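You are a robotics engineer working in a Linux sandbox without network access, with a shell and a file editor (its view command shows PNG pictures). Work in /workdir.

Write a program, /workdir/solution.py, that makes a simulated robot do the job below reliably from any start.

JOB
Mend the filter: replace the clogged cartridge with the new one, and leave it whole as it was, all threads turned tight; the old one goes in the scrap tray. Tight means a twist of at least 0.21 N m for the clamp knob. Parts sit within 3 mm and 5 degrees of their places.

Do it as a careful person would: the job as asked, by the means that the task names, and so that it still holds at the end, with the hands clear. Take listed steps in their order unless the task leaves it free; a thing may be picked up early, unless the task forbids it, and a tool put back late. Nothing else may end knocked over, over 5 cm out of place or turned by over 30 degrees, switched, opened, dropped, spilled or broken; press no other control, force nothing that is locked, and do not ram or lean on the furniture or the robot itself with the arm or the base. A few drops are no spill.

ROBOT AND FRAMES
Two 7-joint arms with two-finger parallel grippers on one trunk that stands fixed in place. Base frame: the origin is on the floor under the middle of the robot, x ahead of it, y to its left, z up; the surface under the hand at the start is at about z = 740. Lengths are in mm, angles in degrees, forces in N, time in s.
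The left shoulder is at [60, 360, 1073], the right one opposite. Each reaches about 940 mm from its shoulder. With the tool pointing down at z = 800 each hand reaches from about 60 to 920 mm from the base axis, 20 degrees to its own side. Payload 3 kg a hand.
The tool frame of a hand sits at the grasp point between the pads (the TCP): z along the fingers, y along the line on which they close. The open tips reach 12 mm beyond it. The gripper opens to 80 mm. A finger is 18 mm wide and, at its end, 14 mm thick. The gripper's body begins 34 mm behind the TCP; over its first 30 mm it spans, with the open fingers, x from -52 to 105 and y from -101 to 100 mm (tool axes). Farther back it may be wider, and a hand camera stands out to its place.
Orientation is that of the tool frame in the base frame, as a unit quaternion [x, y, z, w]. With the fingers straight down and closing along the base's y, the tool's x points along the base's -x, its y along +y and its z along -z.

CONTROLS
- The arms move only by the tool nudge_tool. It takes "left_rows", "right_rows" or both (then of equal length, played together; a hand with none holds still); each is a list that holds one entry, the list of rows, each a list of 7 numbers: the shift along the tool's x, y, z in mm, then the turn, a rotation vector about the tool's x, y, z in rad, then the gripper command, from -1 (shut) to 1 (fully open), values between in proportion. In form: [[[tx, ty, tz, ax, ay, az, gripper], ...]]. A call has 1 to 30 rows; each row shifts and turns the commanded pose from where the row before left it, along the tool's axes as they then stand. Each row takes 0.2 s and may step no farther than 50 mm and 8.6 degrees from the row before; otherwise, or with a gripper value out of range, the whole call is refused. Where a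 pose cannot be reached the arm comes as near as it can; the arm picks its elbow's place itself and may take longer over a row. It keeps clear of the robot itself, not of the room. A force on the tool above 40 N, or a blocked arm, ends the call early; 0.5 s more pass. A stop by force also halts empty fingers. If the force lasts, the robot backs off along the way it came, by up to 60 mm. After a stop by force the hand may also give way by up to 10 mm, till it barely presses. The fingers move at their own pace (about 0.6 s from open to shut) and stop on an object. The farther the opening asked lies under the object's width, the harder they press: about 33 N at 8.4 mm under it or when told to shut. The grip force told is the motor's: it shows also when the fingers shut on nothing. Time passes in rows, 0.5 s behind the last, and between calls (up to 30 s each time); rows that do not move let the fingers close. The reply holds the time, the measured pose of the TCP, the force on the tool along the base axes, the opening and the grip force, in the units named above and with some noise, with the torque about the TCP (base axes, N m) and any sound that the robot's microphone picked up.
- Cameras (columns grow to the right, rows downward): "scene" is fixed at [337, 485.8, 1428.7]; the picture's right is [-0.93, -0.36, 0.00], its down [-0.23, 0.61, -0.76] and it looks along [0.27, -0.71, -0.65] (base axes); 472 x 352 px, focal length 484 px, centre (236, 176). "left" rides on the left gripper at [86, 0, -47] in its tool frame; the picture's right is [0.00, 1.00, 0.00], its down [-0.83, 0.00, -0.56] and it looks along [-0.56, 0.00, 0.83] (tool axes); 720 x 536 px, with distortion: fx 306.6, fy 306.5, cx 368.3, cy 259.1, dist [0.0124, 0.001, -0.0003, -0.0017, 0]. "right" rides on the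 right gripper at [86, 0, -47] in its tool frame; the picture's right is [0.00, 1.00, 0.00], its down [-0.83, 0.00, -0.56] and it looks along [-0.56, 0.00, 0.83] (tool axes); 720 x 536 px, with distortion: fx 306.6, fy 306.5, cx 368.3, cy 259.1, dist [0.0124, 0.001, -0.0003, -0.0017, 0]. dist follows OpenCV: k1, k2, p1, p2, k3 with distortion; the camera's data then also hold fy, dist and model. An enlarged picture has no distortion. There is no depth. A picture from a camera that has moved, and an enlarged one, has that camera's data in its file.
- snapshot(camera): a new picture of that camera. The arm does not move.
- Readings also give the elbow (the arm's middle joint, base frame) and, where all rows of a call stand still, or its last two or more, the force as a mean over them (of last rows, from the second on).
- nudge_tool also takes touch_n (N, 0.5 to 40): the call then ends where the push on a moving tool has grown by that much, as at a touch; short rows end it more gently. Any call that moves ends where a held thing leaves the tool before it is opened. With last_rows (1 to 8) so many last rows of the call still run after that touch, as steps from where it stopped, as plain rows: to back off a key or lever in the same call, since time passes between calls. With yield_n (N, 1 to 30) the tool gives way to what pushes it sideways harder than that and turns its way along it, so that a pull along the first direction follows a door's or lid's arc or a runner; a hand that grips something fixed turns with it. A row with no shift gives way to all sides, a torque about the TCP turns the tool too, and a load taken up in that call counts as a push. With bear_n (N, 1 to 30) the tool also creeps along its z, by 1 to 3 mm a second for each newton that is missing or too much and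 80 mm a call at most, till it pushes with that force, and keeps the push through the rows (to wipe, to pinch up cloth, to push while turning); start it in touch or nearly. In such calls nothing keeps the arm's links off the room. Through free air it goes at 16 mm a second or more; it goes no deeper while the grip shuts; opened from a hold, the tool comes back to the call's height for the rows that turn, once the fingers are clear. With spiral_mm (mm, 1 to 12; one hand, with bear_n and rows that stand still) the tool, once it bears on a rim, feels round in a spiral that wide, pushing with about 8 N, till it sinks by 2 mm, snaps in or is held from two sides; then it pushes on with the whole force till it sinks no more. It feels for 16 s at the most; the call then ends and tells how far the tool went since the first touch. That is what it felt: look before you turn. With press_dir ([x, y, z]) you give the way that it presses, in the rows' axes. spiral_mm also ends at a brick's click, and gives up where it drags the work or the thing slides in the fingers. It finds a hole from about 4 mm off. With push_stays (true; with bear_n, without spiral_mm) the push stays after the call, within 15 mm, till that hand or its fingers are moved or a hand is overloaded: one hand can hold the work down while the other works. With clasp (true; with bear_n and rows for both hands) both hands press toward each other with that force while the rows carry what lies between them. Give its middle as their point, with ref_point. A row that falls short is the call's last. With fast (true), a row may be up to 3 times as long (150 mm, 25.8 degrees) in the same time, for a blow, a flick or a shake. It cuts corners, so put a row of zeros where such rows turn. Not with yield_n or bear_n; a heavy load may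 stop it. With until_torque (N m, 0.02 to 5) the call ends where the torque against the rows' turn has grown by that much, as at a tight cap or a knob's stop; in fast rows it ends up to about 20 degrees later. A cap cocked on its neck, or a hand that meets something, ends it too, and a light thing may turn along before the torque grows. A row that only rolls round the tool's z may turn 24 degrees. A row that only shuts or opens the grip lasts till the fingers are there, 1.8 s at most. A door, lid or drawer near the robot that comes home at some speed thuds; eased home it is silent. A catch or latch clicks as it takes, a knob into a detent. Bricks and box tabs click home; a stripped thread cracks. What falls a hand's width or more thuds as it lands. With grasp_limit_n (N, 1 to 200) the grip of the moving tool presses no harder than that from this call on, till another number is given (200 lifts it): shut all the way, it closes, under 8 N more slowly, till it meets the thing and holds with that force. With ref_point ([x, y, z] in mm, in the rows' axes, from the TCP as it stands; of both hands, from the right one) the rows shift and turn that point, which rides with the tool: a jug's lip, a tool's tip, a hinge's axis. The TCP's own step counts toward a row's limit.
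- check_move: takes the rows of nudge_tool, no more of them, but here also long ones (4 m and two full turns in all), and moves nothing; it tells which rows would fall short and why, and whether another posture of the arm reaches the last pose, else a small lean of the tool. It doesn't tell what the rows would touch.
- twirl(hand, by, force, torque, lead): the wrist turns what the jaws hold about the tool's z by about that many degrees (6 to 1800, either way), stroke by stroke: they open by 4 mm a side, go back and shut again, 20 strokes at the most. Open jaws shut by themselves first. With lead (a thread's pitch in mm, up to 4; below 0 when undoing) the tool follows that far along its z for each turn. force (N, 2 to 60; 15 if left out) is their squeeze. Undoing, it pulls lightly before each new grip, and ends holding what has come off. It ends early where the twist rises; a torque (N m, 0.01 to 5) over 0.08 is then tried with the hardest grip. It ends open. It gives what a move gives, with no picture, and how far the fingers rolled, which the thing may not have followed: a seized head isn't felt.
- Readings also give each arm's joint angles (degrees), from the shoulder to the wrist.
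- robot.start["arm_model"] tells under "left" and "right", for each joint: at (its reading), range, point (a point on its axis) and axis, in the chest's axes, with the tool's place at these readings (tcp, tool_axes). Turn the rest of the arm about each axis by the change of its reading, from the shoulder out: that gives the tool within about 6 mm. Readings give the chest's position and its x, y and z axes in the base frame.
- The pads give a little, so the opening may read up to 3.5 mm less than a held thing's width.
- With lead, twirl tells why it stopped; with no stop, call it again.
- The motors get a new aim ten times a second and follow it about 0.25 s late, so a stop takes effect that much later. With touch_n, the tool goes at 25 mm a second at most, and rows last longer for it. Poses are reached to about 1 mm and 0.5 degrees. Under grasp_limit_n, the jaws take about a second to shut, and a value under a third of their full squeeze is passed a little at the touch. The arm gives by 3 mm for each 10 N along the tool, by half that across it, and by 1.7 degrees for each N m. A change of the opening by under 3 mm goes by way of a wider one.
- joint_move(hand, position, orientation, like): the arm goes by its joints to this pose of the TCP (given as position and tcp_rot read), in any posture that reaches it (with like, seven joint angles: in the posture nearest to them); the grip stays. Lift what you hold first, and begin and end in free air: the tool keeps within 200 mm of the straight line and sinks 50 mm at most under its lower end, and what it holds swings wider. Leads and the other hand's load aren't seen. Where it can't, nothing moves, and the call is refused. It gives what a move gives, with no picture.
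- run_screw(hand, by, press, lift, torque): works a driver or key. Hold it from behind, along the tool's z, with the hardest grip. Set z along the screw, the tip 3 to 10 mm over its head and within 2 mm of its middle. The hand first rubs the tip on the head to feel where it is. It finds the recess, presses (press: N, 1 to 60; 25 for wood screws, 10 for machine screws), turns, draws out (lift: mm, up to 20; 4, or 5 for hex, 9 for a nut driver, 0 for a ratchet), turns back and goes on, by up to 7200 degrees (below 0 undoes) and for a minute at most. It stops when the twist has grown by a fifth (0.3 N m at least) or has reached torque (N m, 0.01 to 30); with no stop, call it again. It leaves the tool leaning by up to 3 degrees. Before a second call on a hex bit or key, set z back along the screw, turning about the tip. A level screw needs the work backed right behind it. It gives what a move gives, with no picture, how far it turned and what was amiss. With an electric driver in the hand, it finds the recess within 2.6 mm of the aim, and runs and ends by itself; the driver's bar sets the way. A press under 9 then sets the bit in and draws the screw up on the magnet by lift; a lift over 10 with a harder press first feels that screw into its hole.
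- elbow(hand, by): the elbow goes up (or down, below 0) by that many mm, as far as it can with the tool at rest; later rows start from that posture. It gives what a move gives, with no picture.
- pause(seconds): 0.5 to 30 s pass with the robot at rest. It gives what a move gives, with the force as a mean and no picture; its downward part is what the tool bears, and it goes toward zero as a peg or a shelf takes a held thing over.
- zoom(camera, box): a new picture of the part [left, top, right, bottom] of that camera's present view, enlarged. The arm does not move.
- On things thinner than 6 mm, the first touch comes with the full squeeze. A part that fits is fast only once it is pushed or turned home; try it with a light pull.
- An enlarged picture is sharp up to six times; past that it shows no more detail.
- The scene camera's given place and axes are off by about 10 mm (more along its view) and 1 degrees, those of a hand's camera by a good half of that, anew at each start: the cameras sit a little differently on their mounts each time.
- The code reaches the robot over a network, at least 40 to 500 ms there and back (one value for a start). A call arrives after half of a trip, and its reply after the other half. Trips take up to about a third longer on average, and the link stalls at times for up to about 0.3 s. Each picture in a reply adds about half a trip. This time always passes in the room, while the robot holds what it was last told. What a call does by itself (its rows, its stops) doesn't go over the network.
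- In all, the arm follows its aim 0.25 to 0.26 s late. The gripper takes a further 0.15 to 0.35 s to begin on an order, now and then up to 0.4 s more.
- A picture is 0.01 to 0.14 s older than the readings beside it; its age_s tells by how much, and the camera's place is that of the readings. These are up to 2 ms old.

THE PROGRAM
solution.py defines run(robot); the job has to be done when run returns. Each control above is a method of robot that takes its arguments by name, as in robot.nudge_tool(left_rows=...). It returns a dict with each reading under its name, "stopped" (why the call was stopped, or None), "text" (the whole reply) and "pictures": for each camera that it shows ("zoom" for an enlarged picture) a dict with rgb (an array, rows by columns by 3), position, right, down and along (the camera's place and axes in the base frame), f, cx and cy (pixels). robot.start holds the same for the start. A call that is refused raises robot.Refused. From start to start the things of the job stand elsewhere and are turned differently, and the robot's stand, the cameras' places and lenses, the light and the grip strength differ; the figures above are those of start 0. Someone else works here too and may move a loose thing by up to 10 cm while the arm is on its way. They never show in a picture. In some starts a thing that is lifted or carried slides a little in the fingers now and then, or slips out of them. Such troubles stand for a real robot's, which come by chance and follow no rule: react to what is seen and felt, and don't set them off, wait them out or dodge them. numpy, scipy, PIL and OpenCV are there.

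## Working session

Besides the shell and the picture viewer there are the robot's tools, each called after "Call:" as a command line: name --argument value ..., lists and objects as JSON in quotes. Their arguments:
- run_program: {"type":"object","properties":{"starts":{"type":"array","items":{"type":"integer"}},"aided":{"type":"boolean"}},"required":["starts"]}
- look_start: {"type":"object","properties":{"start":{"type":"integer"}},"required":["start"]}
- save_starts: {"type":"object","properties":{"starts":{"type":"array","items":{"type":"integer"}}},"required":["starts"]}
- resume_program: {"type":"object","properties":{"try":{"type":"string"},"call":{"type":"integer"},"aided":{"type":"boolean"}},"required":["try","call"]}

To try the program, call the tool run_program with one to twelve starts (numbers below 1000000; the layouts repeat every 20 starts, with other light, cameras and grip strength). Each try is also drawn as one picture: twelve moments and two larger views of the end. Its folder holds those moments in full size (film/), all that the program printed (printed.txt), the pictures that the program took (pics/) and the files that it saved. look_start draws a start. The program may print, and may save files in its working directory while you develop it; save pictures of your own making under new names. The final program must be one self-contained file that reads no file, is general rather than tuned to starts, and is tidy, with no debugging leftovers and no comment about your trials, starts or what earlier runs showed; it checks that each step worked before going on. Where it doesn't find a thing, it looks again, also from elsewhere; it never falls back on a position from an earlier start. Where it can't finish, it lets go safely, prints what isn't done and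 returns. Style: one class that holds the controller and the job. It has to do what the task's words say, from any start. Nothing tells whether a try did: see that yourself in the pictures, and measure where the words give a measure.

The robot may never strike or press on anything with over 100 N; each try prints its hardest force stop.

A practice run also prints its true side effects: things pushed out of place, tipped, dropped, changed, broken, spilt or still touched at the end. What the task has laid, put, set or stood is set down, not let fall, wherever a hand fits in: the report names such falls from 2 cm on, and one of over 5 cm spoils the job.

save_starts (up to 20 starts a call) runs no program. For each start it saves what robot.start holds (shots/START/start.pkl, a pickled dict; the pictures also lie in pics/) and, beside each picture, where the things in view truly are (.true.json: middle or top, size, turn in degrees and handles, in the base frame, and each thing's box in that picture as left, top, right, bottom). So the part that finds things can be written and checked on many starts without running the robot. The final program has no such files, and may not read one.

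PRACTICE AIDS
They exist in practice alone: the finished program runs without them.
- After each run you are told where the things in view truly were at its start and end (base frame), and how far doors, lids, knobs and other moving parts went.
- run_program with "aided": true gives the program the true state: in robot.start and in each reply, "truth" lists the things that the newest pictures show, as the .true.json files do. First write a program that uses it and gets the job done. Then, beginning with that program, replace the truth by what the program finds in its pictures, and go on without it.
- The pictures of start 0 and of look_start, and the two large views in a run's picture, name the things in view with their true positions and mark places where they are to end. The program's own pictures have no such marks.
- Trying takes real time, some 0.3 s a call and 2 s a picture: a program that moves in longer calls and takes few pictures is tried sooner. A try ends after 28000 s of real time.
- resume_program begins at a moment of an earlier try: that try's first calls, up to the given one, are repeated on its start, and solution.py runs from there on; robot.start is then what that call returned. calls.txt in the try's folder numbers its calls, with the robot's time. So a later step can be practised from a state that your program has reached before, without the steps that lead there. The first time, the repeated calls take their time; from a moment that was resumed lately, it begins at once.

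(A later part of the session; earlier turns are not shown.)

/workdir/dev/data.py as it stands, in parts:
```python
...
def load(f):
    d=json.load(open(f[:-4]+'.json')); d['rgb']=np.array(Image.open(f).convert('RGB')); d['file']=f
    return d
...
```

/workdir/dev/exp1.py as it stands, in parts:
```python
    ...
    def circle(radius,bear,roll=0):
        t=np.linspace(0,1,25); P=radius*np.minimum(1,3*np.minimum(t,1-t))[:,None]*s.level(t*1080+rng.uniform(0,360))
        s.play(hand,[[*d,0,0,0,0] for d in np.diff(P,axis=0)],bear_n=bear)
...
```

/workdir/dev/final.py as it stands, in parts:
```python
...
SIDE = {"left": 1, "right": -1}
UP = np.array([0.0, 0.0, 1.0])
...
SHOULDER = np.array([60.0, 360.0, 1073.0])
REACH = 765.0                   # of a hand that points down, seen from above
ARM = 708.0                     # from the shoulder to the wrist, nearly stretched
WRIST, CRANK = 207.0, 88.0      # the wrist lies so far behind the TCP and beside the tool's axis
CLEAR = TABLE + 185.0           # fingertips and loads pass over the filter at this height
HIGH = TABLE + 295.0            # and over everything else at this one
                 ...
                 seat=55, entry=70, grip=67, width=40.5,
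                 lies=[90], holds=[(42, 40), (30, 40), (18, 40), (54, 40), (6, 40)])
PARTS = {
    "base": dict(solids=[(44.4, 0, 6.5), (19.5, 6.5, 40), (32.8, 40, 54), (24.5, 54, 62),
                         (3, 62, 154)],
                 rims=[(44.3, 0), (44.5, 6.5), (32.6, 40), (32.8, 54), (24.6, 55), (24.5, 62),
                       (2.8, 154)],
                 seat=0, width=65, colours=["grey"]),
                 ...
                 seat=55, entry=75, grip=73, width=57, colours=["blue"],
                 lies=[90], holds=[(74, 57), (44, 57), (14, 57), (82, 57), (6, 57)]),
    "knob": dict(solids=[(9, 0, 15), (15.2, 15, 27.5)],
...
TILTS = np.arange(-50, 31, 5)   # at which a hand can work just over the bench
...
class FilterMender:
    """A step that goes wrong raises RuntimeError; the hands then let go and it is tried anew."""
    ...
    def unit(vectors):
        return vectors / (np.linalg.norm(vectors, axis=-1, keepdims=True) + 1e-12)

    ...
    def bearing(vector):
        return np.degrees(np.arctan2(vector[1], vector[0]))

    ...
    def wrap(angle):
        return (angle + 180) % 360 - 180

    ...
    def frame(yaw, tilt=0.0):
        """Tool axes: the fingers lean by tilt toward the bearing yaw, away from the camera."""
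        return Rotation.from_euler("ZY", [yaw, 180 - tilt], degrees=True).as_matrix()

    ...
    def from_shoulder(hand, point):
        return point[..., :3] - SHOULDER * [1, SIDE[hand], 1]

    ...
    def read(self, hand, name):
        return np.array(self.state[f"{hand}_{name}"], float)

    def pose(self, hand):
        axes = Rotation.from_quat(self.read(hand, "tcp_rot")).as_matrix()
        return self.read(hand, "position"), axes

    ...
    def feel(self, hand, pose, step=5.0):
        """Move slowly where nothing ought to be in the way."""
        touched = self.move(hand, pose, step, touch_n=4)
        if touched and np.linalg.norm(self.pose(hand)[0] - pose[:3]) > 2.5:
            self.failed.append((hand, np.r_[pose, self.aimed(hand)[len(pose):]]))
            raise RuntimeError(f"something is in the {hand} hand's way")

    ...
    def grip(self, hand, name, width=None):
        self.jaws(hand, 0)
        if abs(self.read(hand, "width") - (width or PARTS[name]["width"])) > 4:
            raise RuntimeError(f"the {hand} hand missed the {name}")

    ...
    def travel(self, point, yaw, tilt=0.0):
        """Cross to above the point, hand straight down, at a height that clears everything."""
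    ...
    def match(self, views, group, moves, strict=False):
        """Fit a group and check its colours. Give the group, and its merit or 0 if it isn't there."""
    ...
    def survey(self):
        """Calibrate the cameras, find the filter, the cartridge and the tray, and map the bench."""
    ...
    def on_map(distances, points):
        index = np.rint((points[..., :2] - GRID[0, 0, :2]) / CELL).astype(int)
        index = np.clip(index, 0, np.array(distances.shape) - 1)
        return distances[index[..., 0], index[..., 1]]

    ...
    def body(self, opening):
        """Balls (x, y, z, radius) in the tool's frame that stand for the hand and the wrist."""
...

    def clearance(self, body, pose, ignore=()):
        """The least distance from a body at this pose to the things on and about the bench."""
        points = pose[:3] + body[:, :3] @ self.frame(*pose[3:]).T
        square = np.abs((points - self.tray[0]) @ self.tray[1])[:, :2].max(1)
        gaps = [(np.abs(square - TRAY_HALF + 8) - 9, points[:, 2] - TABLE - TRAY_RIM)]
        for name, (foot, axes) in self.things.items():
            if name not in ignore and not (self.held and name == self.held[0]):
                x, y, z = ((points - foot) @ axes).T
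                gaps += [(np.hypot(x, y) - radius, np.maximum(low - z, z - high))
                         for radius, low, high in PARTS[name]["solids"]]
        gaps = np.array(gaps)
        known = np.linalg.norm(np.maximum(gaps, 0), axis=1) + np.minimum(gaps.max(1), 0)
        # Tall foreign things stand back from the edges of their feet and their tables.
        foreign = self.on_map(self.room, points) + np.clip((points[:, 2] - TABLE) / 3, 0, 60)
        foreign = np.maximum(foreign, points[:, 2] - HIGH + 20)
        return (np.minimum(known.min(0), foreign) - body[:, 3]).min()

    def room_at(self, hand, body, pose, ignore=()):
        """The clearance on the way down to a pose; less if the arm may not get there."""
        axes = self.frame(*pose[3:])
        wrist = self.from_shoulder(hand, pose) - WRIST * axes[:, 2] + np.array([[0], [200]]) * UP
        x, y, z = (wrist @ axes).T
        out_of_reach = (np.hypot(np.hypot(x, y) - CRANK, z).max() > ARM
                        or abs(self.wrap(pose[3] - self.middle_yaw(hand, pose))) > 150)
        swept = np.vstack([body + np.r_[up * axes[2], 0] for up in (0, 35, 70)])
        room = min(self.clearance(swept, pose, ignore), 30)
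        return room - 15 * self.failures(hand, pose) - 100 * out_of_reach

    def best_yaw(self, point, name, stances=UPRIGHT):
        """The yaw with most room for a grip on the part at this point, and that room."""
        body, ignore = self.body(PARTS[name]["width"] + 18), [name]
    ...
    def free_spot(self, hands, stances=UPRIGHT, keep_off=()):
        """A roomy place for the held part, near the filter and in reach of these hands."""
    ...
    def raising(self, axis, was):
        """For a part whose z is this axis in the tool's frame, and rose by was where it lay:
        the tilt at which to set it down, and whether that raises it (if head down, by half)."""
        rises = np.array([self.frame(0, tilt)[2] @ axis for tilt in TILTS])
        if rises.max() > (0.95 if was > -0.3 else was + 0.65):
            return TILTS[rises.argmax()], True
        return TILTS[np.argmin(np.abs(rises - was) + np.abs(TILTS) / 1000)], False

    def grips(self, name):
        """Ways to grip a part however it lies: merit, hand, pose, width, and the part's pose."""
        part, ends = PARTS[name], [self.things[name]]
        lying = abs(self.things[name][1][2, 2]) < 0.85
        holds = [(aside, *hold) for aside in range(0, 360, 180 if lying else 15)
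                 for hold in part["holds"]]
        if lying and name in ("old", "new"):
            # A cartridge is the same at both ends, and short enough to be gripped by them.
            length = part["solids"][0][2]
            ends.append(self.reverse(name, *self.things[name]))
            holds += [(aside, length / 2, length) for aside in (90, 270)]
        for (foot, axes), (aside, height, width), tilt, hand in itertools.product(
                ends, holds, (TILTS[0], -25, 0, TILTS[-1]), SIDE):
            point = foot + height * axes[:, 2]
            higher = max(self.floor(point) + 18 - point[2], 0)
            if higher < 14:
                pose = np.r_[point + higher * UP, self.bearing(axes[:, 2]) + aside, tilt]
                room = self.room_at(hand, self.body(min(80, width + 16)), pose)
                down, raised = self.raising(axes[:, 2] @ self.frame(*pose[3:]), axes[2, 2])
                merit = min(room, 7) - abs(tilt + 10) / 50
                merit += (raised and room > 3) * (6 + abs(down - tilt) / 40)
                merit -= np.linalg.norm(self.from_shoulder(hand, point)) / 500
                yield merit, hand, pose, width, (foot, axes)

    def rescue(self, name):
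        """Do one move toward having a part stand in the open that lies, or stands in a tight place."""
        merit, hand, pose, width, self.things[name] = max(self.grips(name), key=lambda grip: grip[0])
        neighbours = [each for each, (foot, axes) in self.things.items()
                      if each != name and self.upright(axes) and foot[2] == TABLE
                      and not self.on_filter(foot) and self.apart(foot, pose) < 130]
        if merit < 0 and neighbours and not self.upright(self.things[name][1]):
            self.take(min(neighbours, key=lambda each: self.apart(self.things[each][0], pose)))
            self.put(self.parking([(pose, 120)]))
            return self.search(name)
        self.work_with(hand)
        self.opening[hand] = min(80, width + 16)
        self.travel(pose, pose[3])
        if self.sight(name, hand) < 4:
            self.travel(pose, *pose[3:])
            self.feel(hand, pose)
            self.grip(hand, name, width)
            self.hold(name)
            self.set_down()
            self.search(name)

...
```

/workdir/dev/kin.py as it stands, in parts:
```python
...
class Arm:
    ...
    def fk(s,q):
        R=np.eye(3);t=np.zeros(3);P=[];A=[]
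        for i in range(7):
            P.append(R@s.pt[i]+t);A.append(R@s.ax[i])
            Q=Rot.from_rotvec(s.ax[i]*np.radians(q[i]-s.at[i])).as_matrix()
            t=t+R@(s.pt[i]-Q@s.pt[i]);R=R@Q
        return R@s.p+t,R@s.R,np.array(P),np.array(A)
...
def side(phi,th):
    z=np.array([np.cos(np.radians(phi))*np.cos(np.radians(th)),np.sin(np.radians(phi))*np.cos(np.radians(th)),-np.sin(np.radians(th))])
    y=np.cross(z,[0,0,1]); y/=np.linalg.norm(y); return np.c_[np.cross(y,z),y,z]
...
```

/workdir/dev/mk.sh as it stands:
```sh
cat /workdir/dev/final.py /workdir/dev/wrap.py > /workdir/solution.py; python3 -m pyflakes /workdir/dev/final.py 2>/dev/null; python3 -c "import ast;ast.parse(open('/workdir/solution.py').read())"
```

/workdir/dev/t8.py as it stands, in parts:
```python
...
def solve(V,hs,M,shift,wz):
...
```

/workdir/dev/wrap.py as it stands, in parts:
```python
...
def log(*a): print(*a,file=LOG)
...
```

View /workdir/runs/022_start139/film.png

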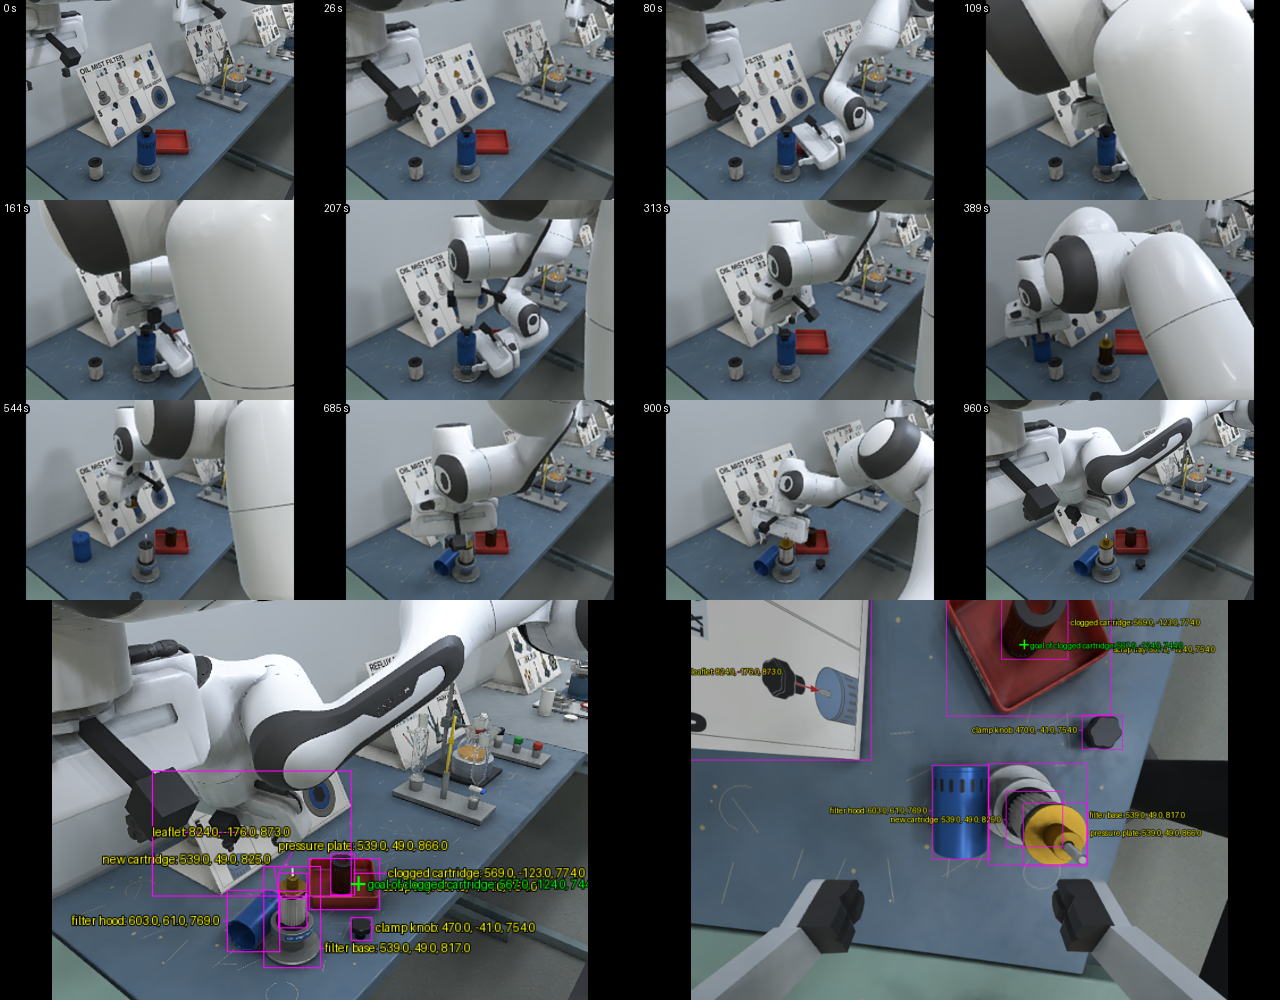

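```bash
cd /workdir; grep -E "^(335|334) " runs/022_start126/log.txt | cut -c1-600;  grep -E "^(190|189) " runs/022_start133/log.txt | cut -c1-600
cat > dev/fa.py <<'E'
import sys,re,glob,pickle
sys.path.insert(0,'/workdir/dev')
from kin import *
from final import FilterMender as F, SHOULDER, SIDE, WRIST, CRANK
st=pickle.load(open('/workdir/shots/0/start.pkl','rb'))
A={h:Arm(st['arm_model'][h],np.array(st['chest position'])) for h in SIDE}
pat=re.compile(r'^(\d+) t\d+ W\d+ (\S+) ([lr]) \[([^\]]*)\] \[([^\]]*)\].* j \[([^\]]*)\]')
rows=[]
for f in sorted(glob.glob('/workdir/runs/022_*/log.txt')):
    for l in open(f):
        m=pat.match(l)
        if not m: continue
        h='left' if m[3]=='l' else 'right'; p=np.array(m[4].split(),float); a=np.array(m[5].split(),float); q=np.array(m[6].split(),float)
        if p[2]>830 and 'leant' not in l: continue
        tcp,R,P,ax=A[h].fk(q); off=p-tcp; P=P+off
        # wrist centre: on axis 5, nearest to axis 6
        n=np.cross(ax[4],ax[5]); t=np.linalg.solve(np.c_[ax[4],-ax[5],n],P[5]-P[4]); W=P[4]+t[0]*ax[4]
        T=F.frame(*a); w=p-WRIST*T[:,2]; S=SHOULDER*[1,SIDE[h],1]
        d=S-w; u=d-T[:,2]*(d@T[:,2]); u/=np.linalg.norm(u); Wm=w+CRANK*u
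        fore=-ax[4] if ax[4]@(S-W)<0 else ax[4]
        rows.append((f[23:26],int(m[1]),a[1],np.linalg.norm(W-Wm),(W-Wm)[2],np.degrees(np.arcsin(fore[2])),F.wrap(F.bearing(fore)-F.bearing(S-W)),np.linalg.norm(S-W)))
        if 'leant' in l: print(f,m[1],p,a,'W',W,'model',Wm,'flange',w,'fore',(fore*100),'axis6',ax[5]*100,'off',off)
R=np.array([r[2:] for r in rows])
for lo,hi in((-90,-60),(-60,-40),(-40,-10),(-10,10),(10,40)):
    k=(R[:,0]>lo)&(R[:,0]<=hi); print(lo,hi,k.sum(),[np.percentile(R[k,i],[0,10,50,90,100]) for i in range(1,6)])
k=(R[:,0]>-60)&(abs(R[:,0])>10)
for lo in range(400,740,40):
    j=k&(R[:,5]>lo)&(R[:,5]<=lo+40)
    if j.any(): print(lo,j.sum(),np.percentile(R[j,3],[0,50,100]),np.percentile(R[j,4],[0,50,100]))
E
python3 dev/fa.py; python3 - <<'E'
import pickle
for r in ('126','133'):
    d=pickle.load(open(f'/workdir/runs/022_start{r}/survey.pkl','rb')); print({k:v[0].round() for k,v in d['things'].items()},d['tray'][0])
E
```

```text
334 t795 W1087 move<feel<rescue r [ 779.9 -101.3  808.3] [114. -50.] F [-0.6 -0.5  0.4] Tz 0.04 w 33.5 j [ 18  71  24  54 -74  83 -57]
335 t798 W1090 move<feel<rescue r [784.7 -99.1 773.2] [114. -50.] F [ 1.1 -0.7 -0.7] Tz -0.02 w 33.5 the right forearm leant on something, up to 43 N hardest press of base, trunk or arm so far: 43 N stopped in row 12 (right hand): the arm was blocked (forearm on something outside); the commanded pose is now the measured one j [ 20  77  22  47 -74  81 -57]
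189 t455 W698 move<travel<travel r [ 802.3 -458.3 1011.5] [158. -50.] F [-0.4  0.2 -0.5] Tz 0.01 w 40.8 j [-36  31  29 101 -91  19 -93]
190 t460 W705 move<feel<travel r [ 807.5 -459.1  918.3] [158. -51.] F [-0.1  0.1 -0.5] Tz -0.01 w 40.8 the right forearm leant on something, up to 46 N hardest press of base, trunk or arm so far: 45 N stopped in row 12 (right hand): the arm was blocked (forearm on something outside); the commanded pose is now the measured one j [ -32   41   26   96 -112   20  -74]
/workdir/runs/022_start123/log.txt 288 [ 688. -230.  825.] [-64. -49.] W [ 677. -368. 1003.] model [ 674. -384.  989.] flange [ 756. -371.  961.] fore [-71. -21.  68.] axis6 [35. 73. 59.] off [-2.  2. -1.]
/workdir/runs/022_start123/log.txt 289 [ 688. -231.  825.] [-64. -49.] W [ 677. -368. 1003.] model [ 674. -384.  989.] flange [ 756. -371.  961.] fore [-71. -21.  68.] axis6 [35. 73. 59.] off [-2.  2. -1.]
/workdir/runs/022_start123/log.txt 290 [ 682. -230.  950.] [-64. -50.] W [ 675. -376. 1121.] model [ 668. -394. 1103.] flange [ 751. -372. 1083.] fore [-81. -18.  55.] axis6 [27. 73. 63.] off [ 0. -3.  1.]
/workdir/runs/022_start126/log.txt 335 [785. -99. 773.] [114. -50.] W [664. -11. 942.] model [648.  -2. 923.] flange [720.  46. 906.] fore [-67. -54.  51.] axis6 [-71.  28. -65.] off [-1.  6.  3.]
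/workdir/runs/022_start126/log.txt 336 [ 785. -100.  773.] [114. -50.] W [664. -11. 941.] model [648.  -2. 922.] flange [720.  45. 906.] fore [-67. -54.  51.] axis6 [-71.  28. -65.] off [-1.  6.  2.]
/workdir/runs/022_start126/log.txt 337 [784. -99. 938.] [114. -50.] W [ 660.   -7. 1102.] model [ 642.    6. 1077.] flange [ 720.   46. 1071.] fore [-72. -59.  36.] axis6 [-64.  36. -68.] off [-2.  5. -2.]
/workdir/runs/022_start126/log.txt 355 [ 782. -102.  762.] [118. -50.] W [652. -22. 927.] model [638. -13. 910.] flange [708.  38. 895.] fore [-72. -33.  60.] axis6 [-69.  27. -68.] off [ 1. -0.  1.]
/workdir/runs/022_start133/log.txt 190 [ 808. -459.  918.] [158. -51.] W [ 641. -482. 1068.] model [ 597. -420.  989.] flange [ 658. -399. 1049.] fore [-74.  -5.  67.] axis6 [-66.  -3. -75.] off [-0. -3.  4.]
/workdir/runs/022_start133/log.txt 191 [ 807. -459.  918.] [157. -51.] W [ 640. -482. 1067.] model [ 598. -419.  989.] flange [ 659. -396. 1048.] fore [-74.  -5.  67.] axis6 [-66.  -3. -75.] off [-1. -3.  3.]
-90 -60 136 [array([37., 62., 73., 81., 94.]), array([30., 34., 46., 49., 50.]), array([18., 51., 65., 70., 77.]), array([-62., -42., -28.,  -0.,  59.]), array([418., 455., 526., 579., 617.])]
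-60 -40 56 [array([  2.,   9.,  39.,  91., 150.]), array([-2.,  4., 25., 67., 95.]), array([21., 30., 42., 60., 67.]), array([-53., -33.,  -8.,  23.,  47.]), array([431., 488., 629., 703., 710.])]
-40 -10 14 [array([ 6.,  7., 22., 32., 33.]), array([-8., -7., -1.,  8.,  9.]), array([32., 33., 38., 49., 49.]), array([-17., -16.,  10.,  28.,  28.]), array([596., 596., 624., 679., 680.])]
-10 10 504 [array([ 1.,  8., 30., 47., 61.]), array([-2., -1., -0.,  1.,  2.]), array([25., 34., 47., 62., 76.]), array([-46., -33.,  14.,  30.,  45.]), array([388., 464., 565., 660., 680.])]
10 40 85 [array([  2.,   7.,  27., 108., 122.]), array([-13.,  -7.,  11.,  47.,  59.]), array([17., 23., 49., 66., 76.]), array([-60., -53., -12.,  24.,  64.]), array([374., 426., 539., 692., 698.])]
400 12 [52. 71. 76.] [-60. -55. -29.]
440 12 [56. 63. 67.] [-52. -37.  -5.]
480 20 [45. 53. 63.] [-53. -28.  47.]
520 16 [45. 59. 62.] [-50. -15.  39.]
560 6 [41. 45. 49.] [-12.   2.  26.]
600 23 [34. 42. 48.] [-27.  -8.  28.]
640 18 [20. 35. 49.] [-32.  -5.  23.]
680 45 [17. 30. 37.] [-20.   8.  25.]
{'base': array([606.,  56., 740.]), 'old': array([606.,  56., 795.]), 'plate': array([606.,  56., 855.]), 'hood': array([606.,  56., 795.]), 'knob': array([606.,  56., 883.]), 'new': array([712., 105., 740.])} [ 614.99993896 -155.          740.        ]
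{'base': array([554., -66., 740.]), 'old': array([554., -66., 795.]), 'plate': array([554., -66., 855.]), 'hood': array([554., -66., 795.]), 'knob': array([554., -66., 883.]), 'new': array([590., 100., 740.])} [ 515.  -202.5  740. ]
```

```bash
cd /workdir; grep -E "^(286|287|288) " runs/022_start123/log.txt | cut -c1-400; grep -E "INJECT" runs/022_start123/log.txt
cat > dev/fa2.py <<'E'
import sys,re,glob,pickle
sys.path.insert(0,'/workdir/dev')
from kin import *
from final import FilterMender as F, SHOULDER, SIDE, WRIST, CRANK, UP
st=pickle.load(open('/workdir/shots/0/start.pkl','rb'))
A={h:Arm(st['arm_model'][h],np.array(st['chest position'])) for h in SIDE}
pat=re.compile(r'^(\d+) t\d+ W\d+ (\S+) ([lr]) \[([^\]]*)\] \[([^\]]*)\].* j \[([^\]]*)\]')
rows=[]
for f in sorted(glob.glob('/workdir/runs/02[12]_*/log.txt')):
    for l in open(f):
        m=pat.match(l)
        if not m:
            continue
        h='left' if m[3]=='l' else 'right'; p=np.array(m[4].split(),float); a=np.array(m[5].split(),float); q=np.array(m[6].split(),float)
        if p[2]>830 and 'leant' not in l: continue
        tcp,R,P,ax=A[h].fk(q); off=p-tcp; P=P+off
        n=np.cross(ax[4],ax[5]); t=np.linalg.solve(np.c_[ax[4],-ax[5],n],P[5]-P[4]); W=P[4]+t[0]*ax[4]
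        T=F.frame(*a); w=p-WRIST*T[:,2]; S=SHOULDER*[1,SIDE[h],1]
        d=S-w; e=d/2+UP*np.sqrt(max(400**2-d@d/4,0)); u=e-T[:,2]*(e@T[:,2]); u/=np.linalg.norm(u); Wm=w+CRANK*u
        nn=np.cross(T[:,2],u); Bm=Wm+80*nn; B=W+80*ax[5]
        rows.append((a[1],np.linalg.norm(W-Wm),np.linalg.norm(B-Bm),(B-Bm)[2],B[2],h=='left'))
        if 'leant' in l: print(f[14:],m[1],p,a,'W',W,'model',Wm,'B',B,Bm)
R=np.array(rows)
for hand in (0,1):
  for lo,hi in((-90,-60),(-60,-40),(-40,-10),(-10,10),(10,40)):
    k=(R[:,0]>lo)&(R[:,0]<=hi)&(R[:,5]==hand)
    if k.any(): print(hand,lo,hi,k.sum(),[np.percentile(R[k,i],[0,10,50,90,100]) for i in range(1,5)])
E
python3 dev/fa2.py
```

```text
286 t668 W917 move<travel<travel r [ 683.8 -230.5 1010.7] [-64.   0.] F [ 0.2 -0.4 -1.4] Tz 0.0 w 57.5 j [ -6  19  19 103  -8  59  80]
287 t670 W920 move<travel<travel r [ 683.5 -230.1 1011.1] [-64. -50.] F [-0.5 -0.  -1.5] Tz -0.02 w 57.5 j [-24  35  30  88  29  83  59]
288 t679 W930 move<feel<travel r [ 688.  -230.2  825.1] [-64. -49.] F [-0.2  0.2 -1.4] Tz -0.03 w 57.5 the right wrist leant on something, up to 40 N hardest press of base, trunk or arm so far: 40 N j [-20  52  26  87  25  69  50]
INJECT ('hood', 'mount') low
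022_start123/log.txt 288 [ 688. -230.  825.] [-64. -49.] W [ 677. -368. 1003.] model [ 681. -364. 1006.] B [ 705. -310. 1050.] [ 713. -305. 1050.]
022_start123/log.txt 289 [ 688. -231.  825.] [-64. -49.] W [ 677. -368. 1003.] model [ 681. -364. 1006.] B [ 705. -310. 1050.] [ 713. -306. 1050.]
022_start123/log.txt 290 [ 682. -230.  950.] [-64. -50.] W [ 675. -376. 1121.] model [ 674. -370. 1125.] B [ 697. -317. 1171.] [ 702. -312. 1173.]
022_start126/log.txt 335 [785. -99. 773.] [114. -50.] W [664. -11. 942.] model [652.  -5. 929.] B [608.  11. 890.] [608.  28. 871.]
022_start126/log.txt 336 [ 785. -100.  773.] [114. -50.] W [664. -11. 941.] model [652.  -6. 929.] B [608.  11. 889.] [608.  27. 871.]
022_start126/log.txt 337 [784. -99. 938.] [114. -50.] W [ 660.   -7. 1102.] model [ 649.   -2. 1089.] B [ 609.   21. 1047.] [ 609.   34. 1031.]
022_start126/log.txt 355 [ 782. -102.  762.] [118. -50.] W [652. -22. 927.] model [645. -19. 920.] B [597.  -0. 873.] [597.   9. 863.]
022_start133/log.txt 190 [ 808. -459.  918.] [158. -51.] W [ 641. -482. 1068.] model [ 646. -482. 1073.] B [ 588. -484. 1008.] [ 592. -491. 1015.]
022_start133/log.txt 191 [ 807. -459.  918.] [157. -51.] W [ 640. -482. 1067.] model [ 644. -480. 1072.] B [ 587. -484. 1007.] [ 590. -487. 1013.]
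0 -90 -60 8 [array([29., 29., 31., 31., 32.]), array([41., 41., 41., 41., 42.]), array([-24., -24., -23., -22., -22.]), array([907., 907., 907., 914., 927.])]
0 -60 -40 31 [array([ 1.,  3.,  7., 18., 21.]), array([ 1.,  4., 10., 25., 30.]), array([-10.,  -7.,  -2.,  18.,  22.]), array([ 853.,  873.,  922., 1047., 1171.])]
0 -40 -10 7 [array([14., 14., 20., 26., 27.]), array([18., 18., 25., 36., 37.]), array([ 3.,  3.,  8., 11., 12.]), array([ 997.,  998., 1000., 1016., 1034.])]
0 -10 10 371 [array([ 2., 16., 32., 46., 61.]), array([ 2., 21., 42., 61., 83.]), array([-2., -1.,  0.,  1.,  3.]), array([ 965.,  968., 1013., 1024., 1037.])]
0 10 40 45 [array([ 2.,  4., 16., 39., 55.]), array([ 1.,  5., 22., 52., 74.]), array([-36.,   1.,   4.,  18.,  26.]), array([ 906.,  928.,  987., 1031., 1049.])]
1 -90 -60 128 [array([ 5., 18., 23., 27., 41.]), array([ 8., 23., 32., 37., 56.]), array([-21.,  22.,  28.,  32.,  42.]), array([841., 864., 887., 911., 938.])]
1 -60 -40 25 [array([ 1.,  2.,  9., 62., 98.]), array([  1.,   2.,  13.,  84., 132.]), array([-14., -10.,  -1.,  12.,  16.]), array([ 907.,  910.,  946., 1012., 1035.])]
1 -40 -10 7 [array([10., 10., 22., 34., 34.]), array([12., 12., 28., 45., 45.]), array([-5., -5., -3., -2., -2.]), array([ 973.,  973., 1039., 1041., 1041.])]
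1 -10 10 133 [array([ 1.,  5., 23., 51., 58.]), array([ 1.,  5., 31., 68., 77.]), array([-2., -1., -0.,  1.,  2.]), array([ 962.,  967.,  994., 1023., 1032.])]
1 10 40 40 [array([ 10.,  19.,  35., 160., 163.]), array([ 11.,  23.,  49., 214., 220.]), array([-30., -20., -10.,  61.,  65.]), array([ 884.,  889.,  956.,  999., 1043.])]
```

```bash
cd /workdir/dev; cat > off8.py <<'E'
import sys,pickle,glob,time
from final import *
import final
np.set_printoptions(precision=1,suppress=True,linewidth=170)
class Fake:
    Refused=KeyError
    start=pickle.load(open('/workdir/shots/0/start.pkl','rb'))
def state(run,n=None):
    m=FilterMender(Fake()); d=f'/workdir/runs/{run}/'
    m.__dict__.update(pickle.load(open(d+'survey.pkl','rb')))
    if n:
        f=max(x for x in glob.glob(d+'s[0-9]*.pkl') if int(x[-8:-4])<=n)
        m.__dict__.update(pickle.load(open(f,'rb'))['me'])
    m.failed=[]
    return m
def px(p): return tuple(int(v) for v in((700-p[1])*0.4,(1000-p[0])*0.4))
def mapimg(m):
    im=np.zeros(m.room.shape+(3,),np.uint8); im[m.room>0]=(90,90,90); im[m.bench>0]=(200,150,100)
    im=cv2.resize(im[::-1,::-1],None,fx=2,fy=2,interpolation=cv2.INTER_NEAREST)
    for n in m.things: cv2.circle(im,px(m.things[n][0]),int(PARTS[n]['solids'][0][0]*.4),(255,255,255),-1)
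    cv2.polylines(im,[np.array([px(m.tray[0]+m.tray[1]@[a*60,b*60,0]) for a,b in((1,1),(1,-1),(-1,-1),(-1,1))])],True,(0,0,255),2)
    return im
if __name__=='__main__':
    ims=[]
    for run,n,pts in(('022_start123',288,[(756,-371,55),(688,-230,10)]),('022_start133',190,[(588,-484,50),(807,-459,10)]),('022_start126',335,[(608,11,50),(785,-99,10)]),('022_start139',300,[])):
        m=state(run,n); im=mapimg(m)
        for p in pts: cv2.circle(im,px(p),int(p[2]*.4),(0,255,0),1); print(run,p,m.on_map(m.room,np.array(p,float)))
        ims.append(im)
    cv2.imwrite('m.png',np.vstack([np.hstack(ims[:2]),np.hstack(ims[2:])]))
E
python3 off8.py
```

```text
022_start123 (756, -371, 55) 55.90169943749474
022_start123 (688, -230, 10) 121.75795661885921
022_start133 (588, -484, 50) -30.0
022_start133 (807, -459, 10) 69.46221994724903
022_start126 (608, 11, 50) 230.0
022_start126 (785, -99, 10) 55.226805085936306
```

View /workdir/dev/m.png

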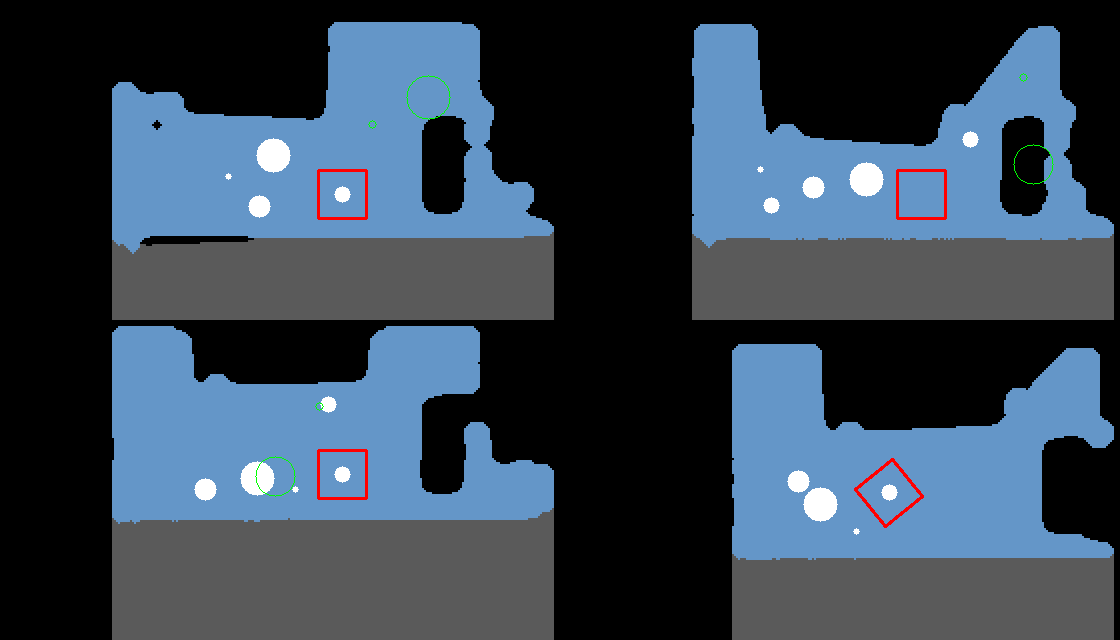

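View /workdir/runs/022_start123/film.png

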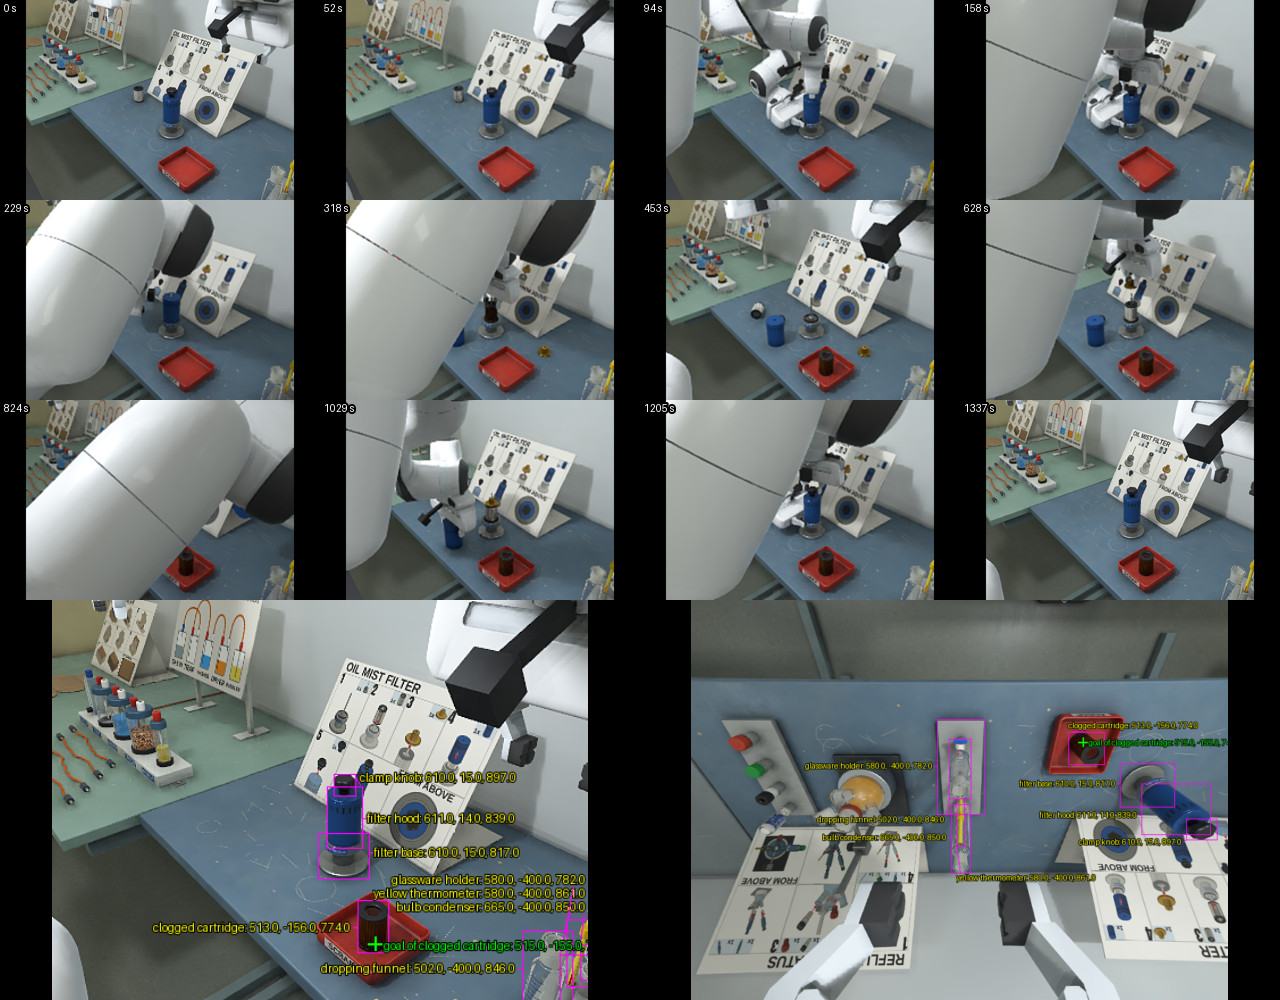

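```bash
cd /workdir/dev; cp final.py final_v3.py; python3 - <<'E'
s=open('final.py').read()
def rep(a,b):
    global s
    assert s.count(a)==1,(s.count(a),a)
    s=s.replace(a,b)
rep('''lies=[90], holds=[(42, 40), (30, 40), (18, 40), (54, 40), (6, 40)])''',
    '''lies=[90], holds=[(height, 40) for height in (42, 30, 18, 54, 6, 60, 0)])''')
rep('''lies=[90], holds=[(74, 57), (44, 57), (14, 57), (82, 57), (6, 57)]),''',
    '''lies=[90], holds=[(height, 57) for height in (74, 44, 14, 82, 6, 88, 0)]),''')
rep('''    def clearance(self, body, pose, ignore=()):
''','''    def forearm(self, hand, pose):
        """More such balls for the forearm, which rises to the elbow and bulges to one side."""
        axes = self.frame(*pose[3:])
        middle = (WRIST * axes[:, 2] - self.from_shoulder(hand, pose)) / 2
        elbow = (middle + np.sqrt(max(LIMB ** 2 - middle @ middle, 0)) * UP) @ axes
        crank = self.unit(elbow * [1, 1, 0])
        along, aside = self.unit(elbow - CRANK * crank), np.cross(UP, crank)
        return [(*(CRANK * crank - WRIST * UP + back * along + out * aside), radius)
                for back, out, radius in ((0, 0, 62), (0, 80, 55), (100, 40, 75))]

    def clearance(self, body, pose, ignore=()):
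''')
rep('''ARM = 708.0                     # from the shoulder to the wrist, nearly stretched
''','''ARM = 708.0                     # from the shoulder to the wrist, nearly stretched
LIMB = 400.0                    # from the elbow to the shoulder, and to the tool's axis
''')
rep('''        swept = np.vstack([body + np.r_[up * axes[2], 0] for up in (0, 35, 70)])
        room = min(self.clearance(swept, pose, ignore), 30)
''','''        swept = np.vstack([body + np.r_[up * axes[2], 0] for up in (0, 35, 70)])
        room = min(self.clearance(swept, pose, ignore), 30)
        if abs(pose[4]) > 10:
            # The arm has no sense of touch, so it gets a wider berth than the hand.
            room = min(room, 3 * self.clearance(np.array(self.forearm(hand, pose)), pose))
''')
rep('''        """Ways to grip a part however it lies: merit, hand, pose, width, and the part's pose."""
        part, ends = PARTS[name], [self.things[name]]
''','''        """Ways to grip a part however it lies: merit, hand, pose, width, opening, the part's pose."""
        part, ends = PARTS[name], [self.things[name]]
        length = part["solids"][-1][2]
''')
rep('''            length = part["solids"][0][2]
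            ends.append''','''            ends.append''')
rep('''        for (foot, axes), (aside, height, width), tilt, hand in itertools.product(
                ends, holds, (TILTS[0], -25, 0, TILTS[-1]), SIDE):
''','''        for (foot, axes), (aside, height, width), tilt, hand, play in itertools.product(
                ends, holds, (TILTS[0], -25, 0, TILTS[-1]), SIDE, (16, 9)):
''')
rep('''                room = self.room_at(hand, self.body(min(80, width + 16)), pose)
''','''                room = self.room_at(hand, self.body(min(80, width + play)), pose)
''')
rep('''                merit = min(room, 7) - abs(tilt + 10) / 50
                merit += (raised and room > 3) * (6 + abs(down - tilt) / 40)
''','''                merit = min(room, 7) - abs(tilt + 10) / 50 - higher / 4 - 1.5 * (height in (0, length))
                merit += (raised and room > 3 and height > 10) * (6 + abs(down - tilt) / 40)
''')
rep('''                yield merit, hand, pose, width, (foot, axes)''','''                yield merit, hand, pose, width, min(80, width + play), (foot, axes)''')
rep('''        merit, hand, pose, width, self.things[name] = max(self.grips(name), key=lambda grip: grip[0])
''','''        merit, hand, pose, width, opening, self.things[name] = max(
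            self.grips(name), key=lambda grip: grip[0])
''')
rep('''        self.opening[hand] = min(80, width + 16)
        self.travel(pose, pose[3])''','''        self.opening[hand] = opening
        self.travel(pose, pose[3])''')
rep('''            self.feel(hand, pose)
            self.grip(hand, name, width)
''','''            self.feel(hand, pose)
            self.failed.append((hand, pose))
            self.grip(hand, name, width)
            self.failed.pop()
''')
open('final.py','w').write(s)
E
cat > off9.py <<'E'
from off8 import *
def lie(m,name,c,axis):
    z=m.unit(np.array(axis,float)); x=m.unit(np.cross(z,[0.01,0,1])); A=np.c_[x,np.cross(z,x),z]
    m.things[name]=np.array(c,float)-z*PARTS[name]['solids'][-1][2]/2,A
cases=[('022_start139',249,'hood',[602.8,61.5,767.5],[.16,-.99,0]),('022_start126',299,'plate',[784.5,-113,754.6],[-.34,.76,-.56]),
('022_start126',377,'plate',[811.9,-132.9,754.6],[-.68,.39,-.63]),('022_start126',400,'plate',[807.6,-129.2,751],[0,0,1]),
('022_start126',186,'new',[693.3,150.7,760.3],[.82,.58,-.04]),('022_start133',303,'knob',[577.3,198.8,753.1],[.01,.02,-1]),('022_start133',328,'knob',[476.8,40.7,753.6],[.9,.04,.42])]
for run,n,name,c,ax in cases:
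    m=state(run,n); m.held=None; lie(m,name,c,ax); print(run,name,c,m.stack)
    t=time.time(); g=sorted(m.grips(name),key=lambda g:-g[0]); t=time.time()-t
    for x in g[:3]: print('   ',round(x[0],1),*x[1:5],'h',round((x[2][:3]-x[5][0])@x[5][1][:,2]))
    _,m.hand,pose,w,o,m.things[name]=g[0]; T=m.frame(*pose[3:]); foot,axes=m.things[name]; m.held=name,T.T@(foot-pose[:3]),T.T@axes
    tilt,raised=m.raising(m.held[2][:,2],axes[2,2]); st=[(0,tilt)]+([] if raised else [(m.bearing(m.frame(0,tilt)@m.held[2][:,2]),-50)])
    t2=time.time(); sp=m.free_spot([m.hand],st); print('    ->',np.array(st).tolist(),raised,sp,np.array(m.best_yaw(sp+max(20,-(m.frame(0,tilt)@m.held[1])[2])*UP,name,st)),round(t,1),round(time.time()-t2,1))
E
python3 off9.py
```

```text
022_start139 hood [602.8, 61.5, 767.5] ['new', 'plate']
    0.9 right [595.8 104.9 767.5  99.2 -25. ] 57 66 h 0
    0.7 left [595.8 104.9 767.5 -80.8  30. ] 57 66 h 0
    0.5 left [596.7  99.  767.5 -80.8  30. ] 57 73 h 6
    -> [[0.0, -25.0], [-180.0, -50.0]] False [ 500. -295.  740.] [98.4 30. ] 0.3 1.0
022_start126 plate [784.5, -113, 754.6] ['new']
    -20.9 right [ 779.4 -101.6  758.   294.1   30. ] 17.5 33.5 h 19
    -20.9 right [ 779.4 -101.6  758.   294.1   30. ] 17.5 26.5 h 19
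    -24.8 right [ 787.5 -119.8  759.6  114.1  -25. ] 43 59 h 2
    -> [[0, -50]] True [ 800. -250.  740.] [158.5  25.2] 0.1 0.4
022_start126 plate [811.9, -132.9, 754.6] ['new']
    -5.8 right [ 801.8 -127.1  758.   150.2  -25. ] 17.5 33.5 h 18
    -5.8 right [ 801.8 -127.1  758.   150.2  -25. ] 17.5 26.5 h 18
    -6.2 right [ 801.8 -127.1  758.   150.2  -50. ] 17.5 33.5 h 18
    -> [[0, 30]] True [725. -10. 740.] [87.8 27.8] 0.1 0.4
022_start126 plate [807.6, -129.2, 751] ['new']
    10.5 right [ 807.6 -129.2  766.    30.    30. ] 17.5 33.5 h 26
    10.5 right [ 807.6 -129.2  766.   165.   -50. ] 17.5 33.5 h 26
    10.5 right [ 807.6 -129.2  766.   180.   -50. ] 17.5 33.5 h 26
    -> [[0, 30]] True [710. -10. 740.] [103.3  30. ] 0.5 0.5
022_start126 new [693.3, 150.7, 760.3] []
    12.7 left [703.1 157.6 759.8 215.3  30. ] 40 56 h 42
    12.7 left [712.9 164.5 759.3 215.3  30. ] 40 56 h 54
    11.2 left [717.8 168.  759.1 215.3  30. ] 40 56 h 60
    -> [[0, -50]] True [710. 125. 740.] [55.1 30. ] 0.6 0.4
022_start133 knob [577.3, 198.8, 753.1] ['new', 'plate', 'hood']
    9.9 left [577.4 198.9 758.   63.4  30. ] 32.5 48.5 h 9
    9.9 left [577.4 198.9 758.  153.4 -50. ] 32.5 48.5 h 9
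    9.9 left [577.4 198.9 758.  168.4 -50. ] 32.5 48.5 h 9
    -> [[0, -50]] True [515.  50. 740.] [-199.3   30. ] 0.5 0.5
022_start133 knob [476.8, 40.7, 753.6] ['new', 'plate', 'hood']
    9.9 left [483.4  41.  758.  182.5   0. ] 32.5 48.5 h 22
    9.9 left [483.4  41.  758.  182.5   0. ] 32.5 41.5 h 22
    9.8 right [483.4  41.  758.  182.5   0. ] 32.5 48.5 h 22
    -> [[0, -50]] True [485.  35. 740.] [-172.4   30. ] 0.0 0.4
```

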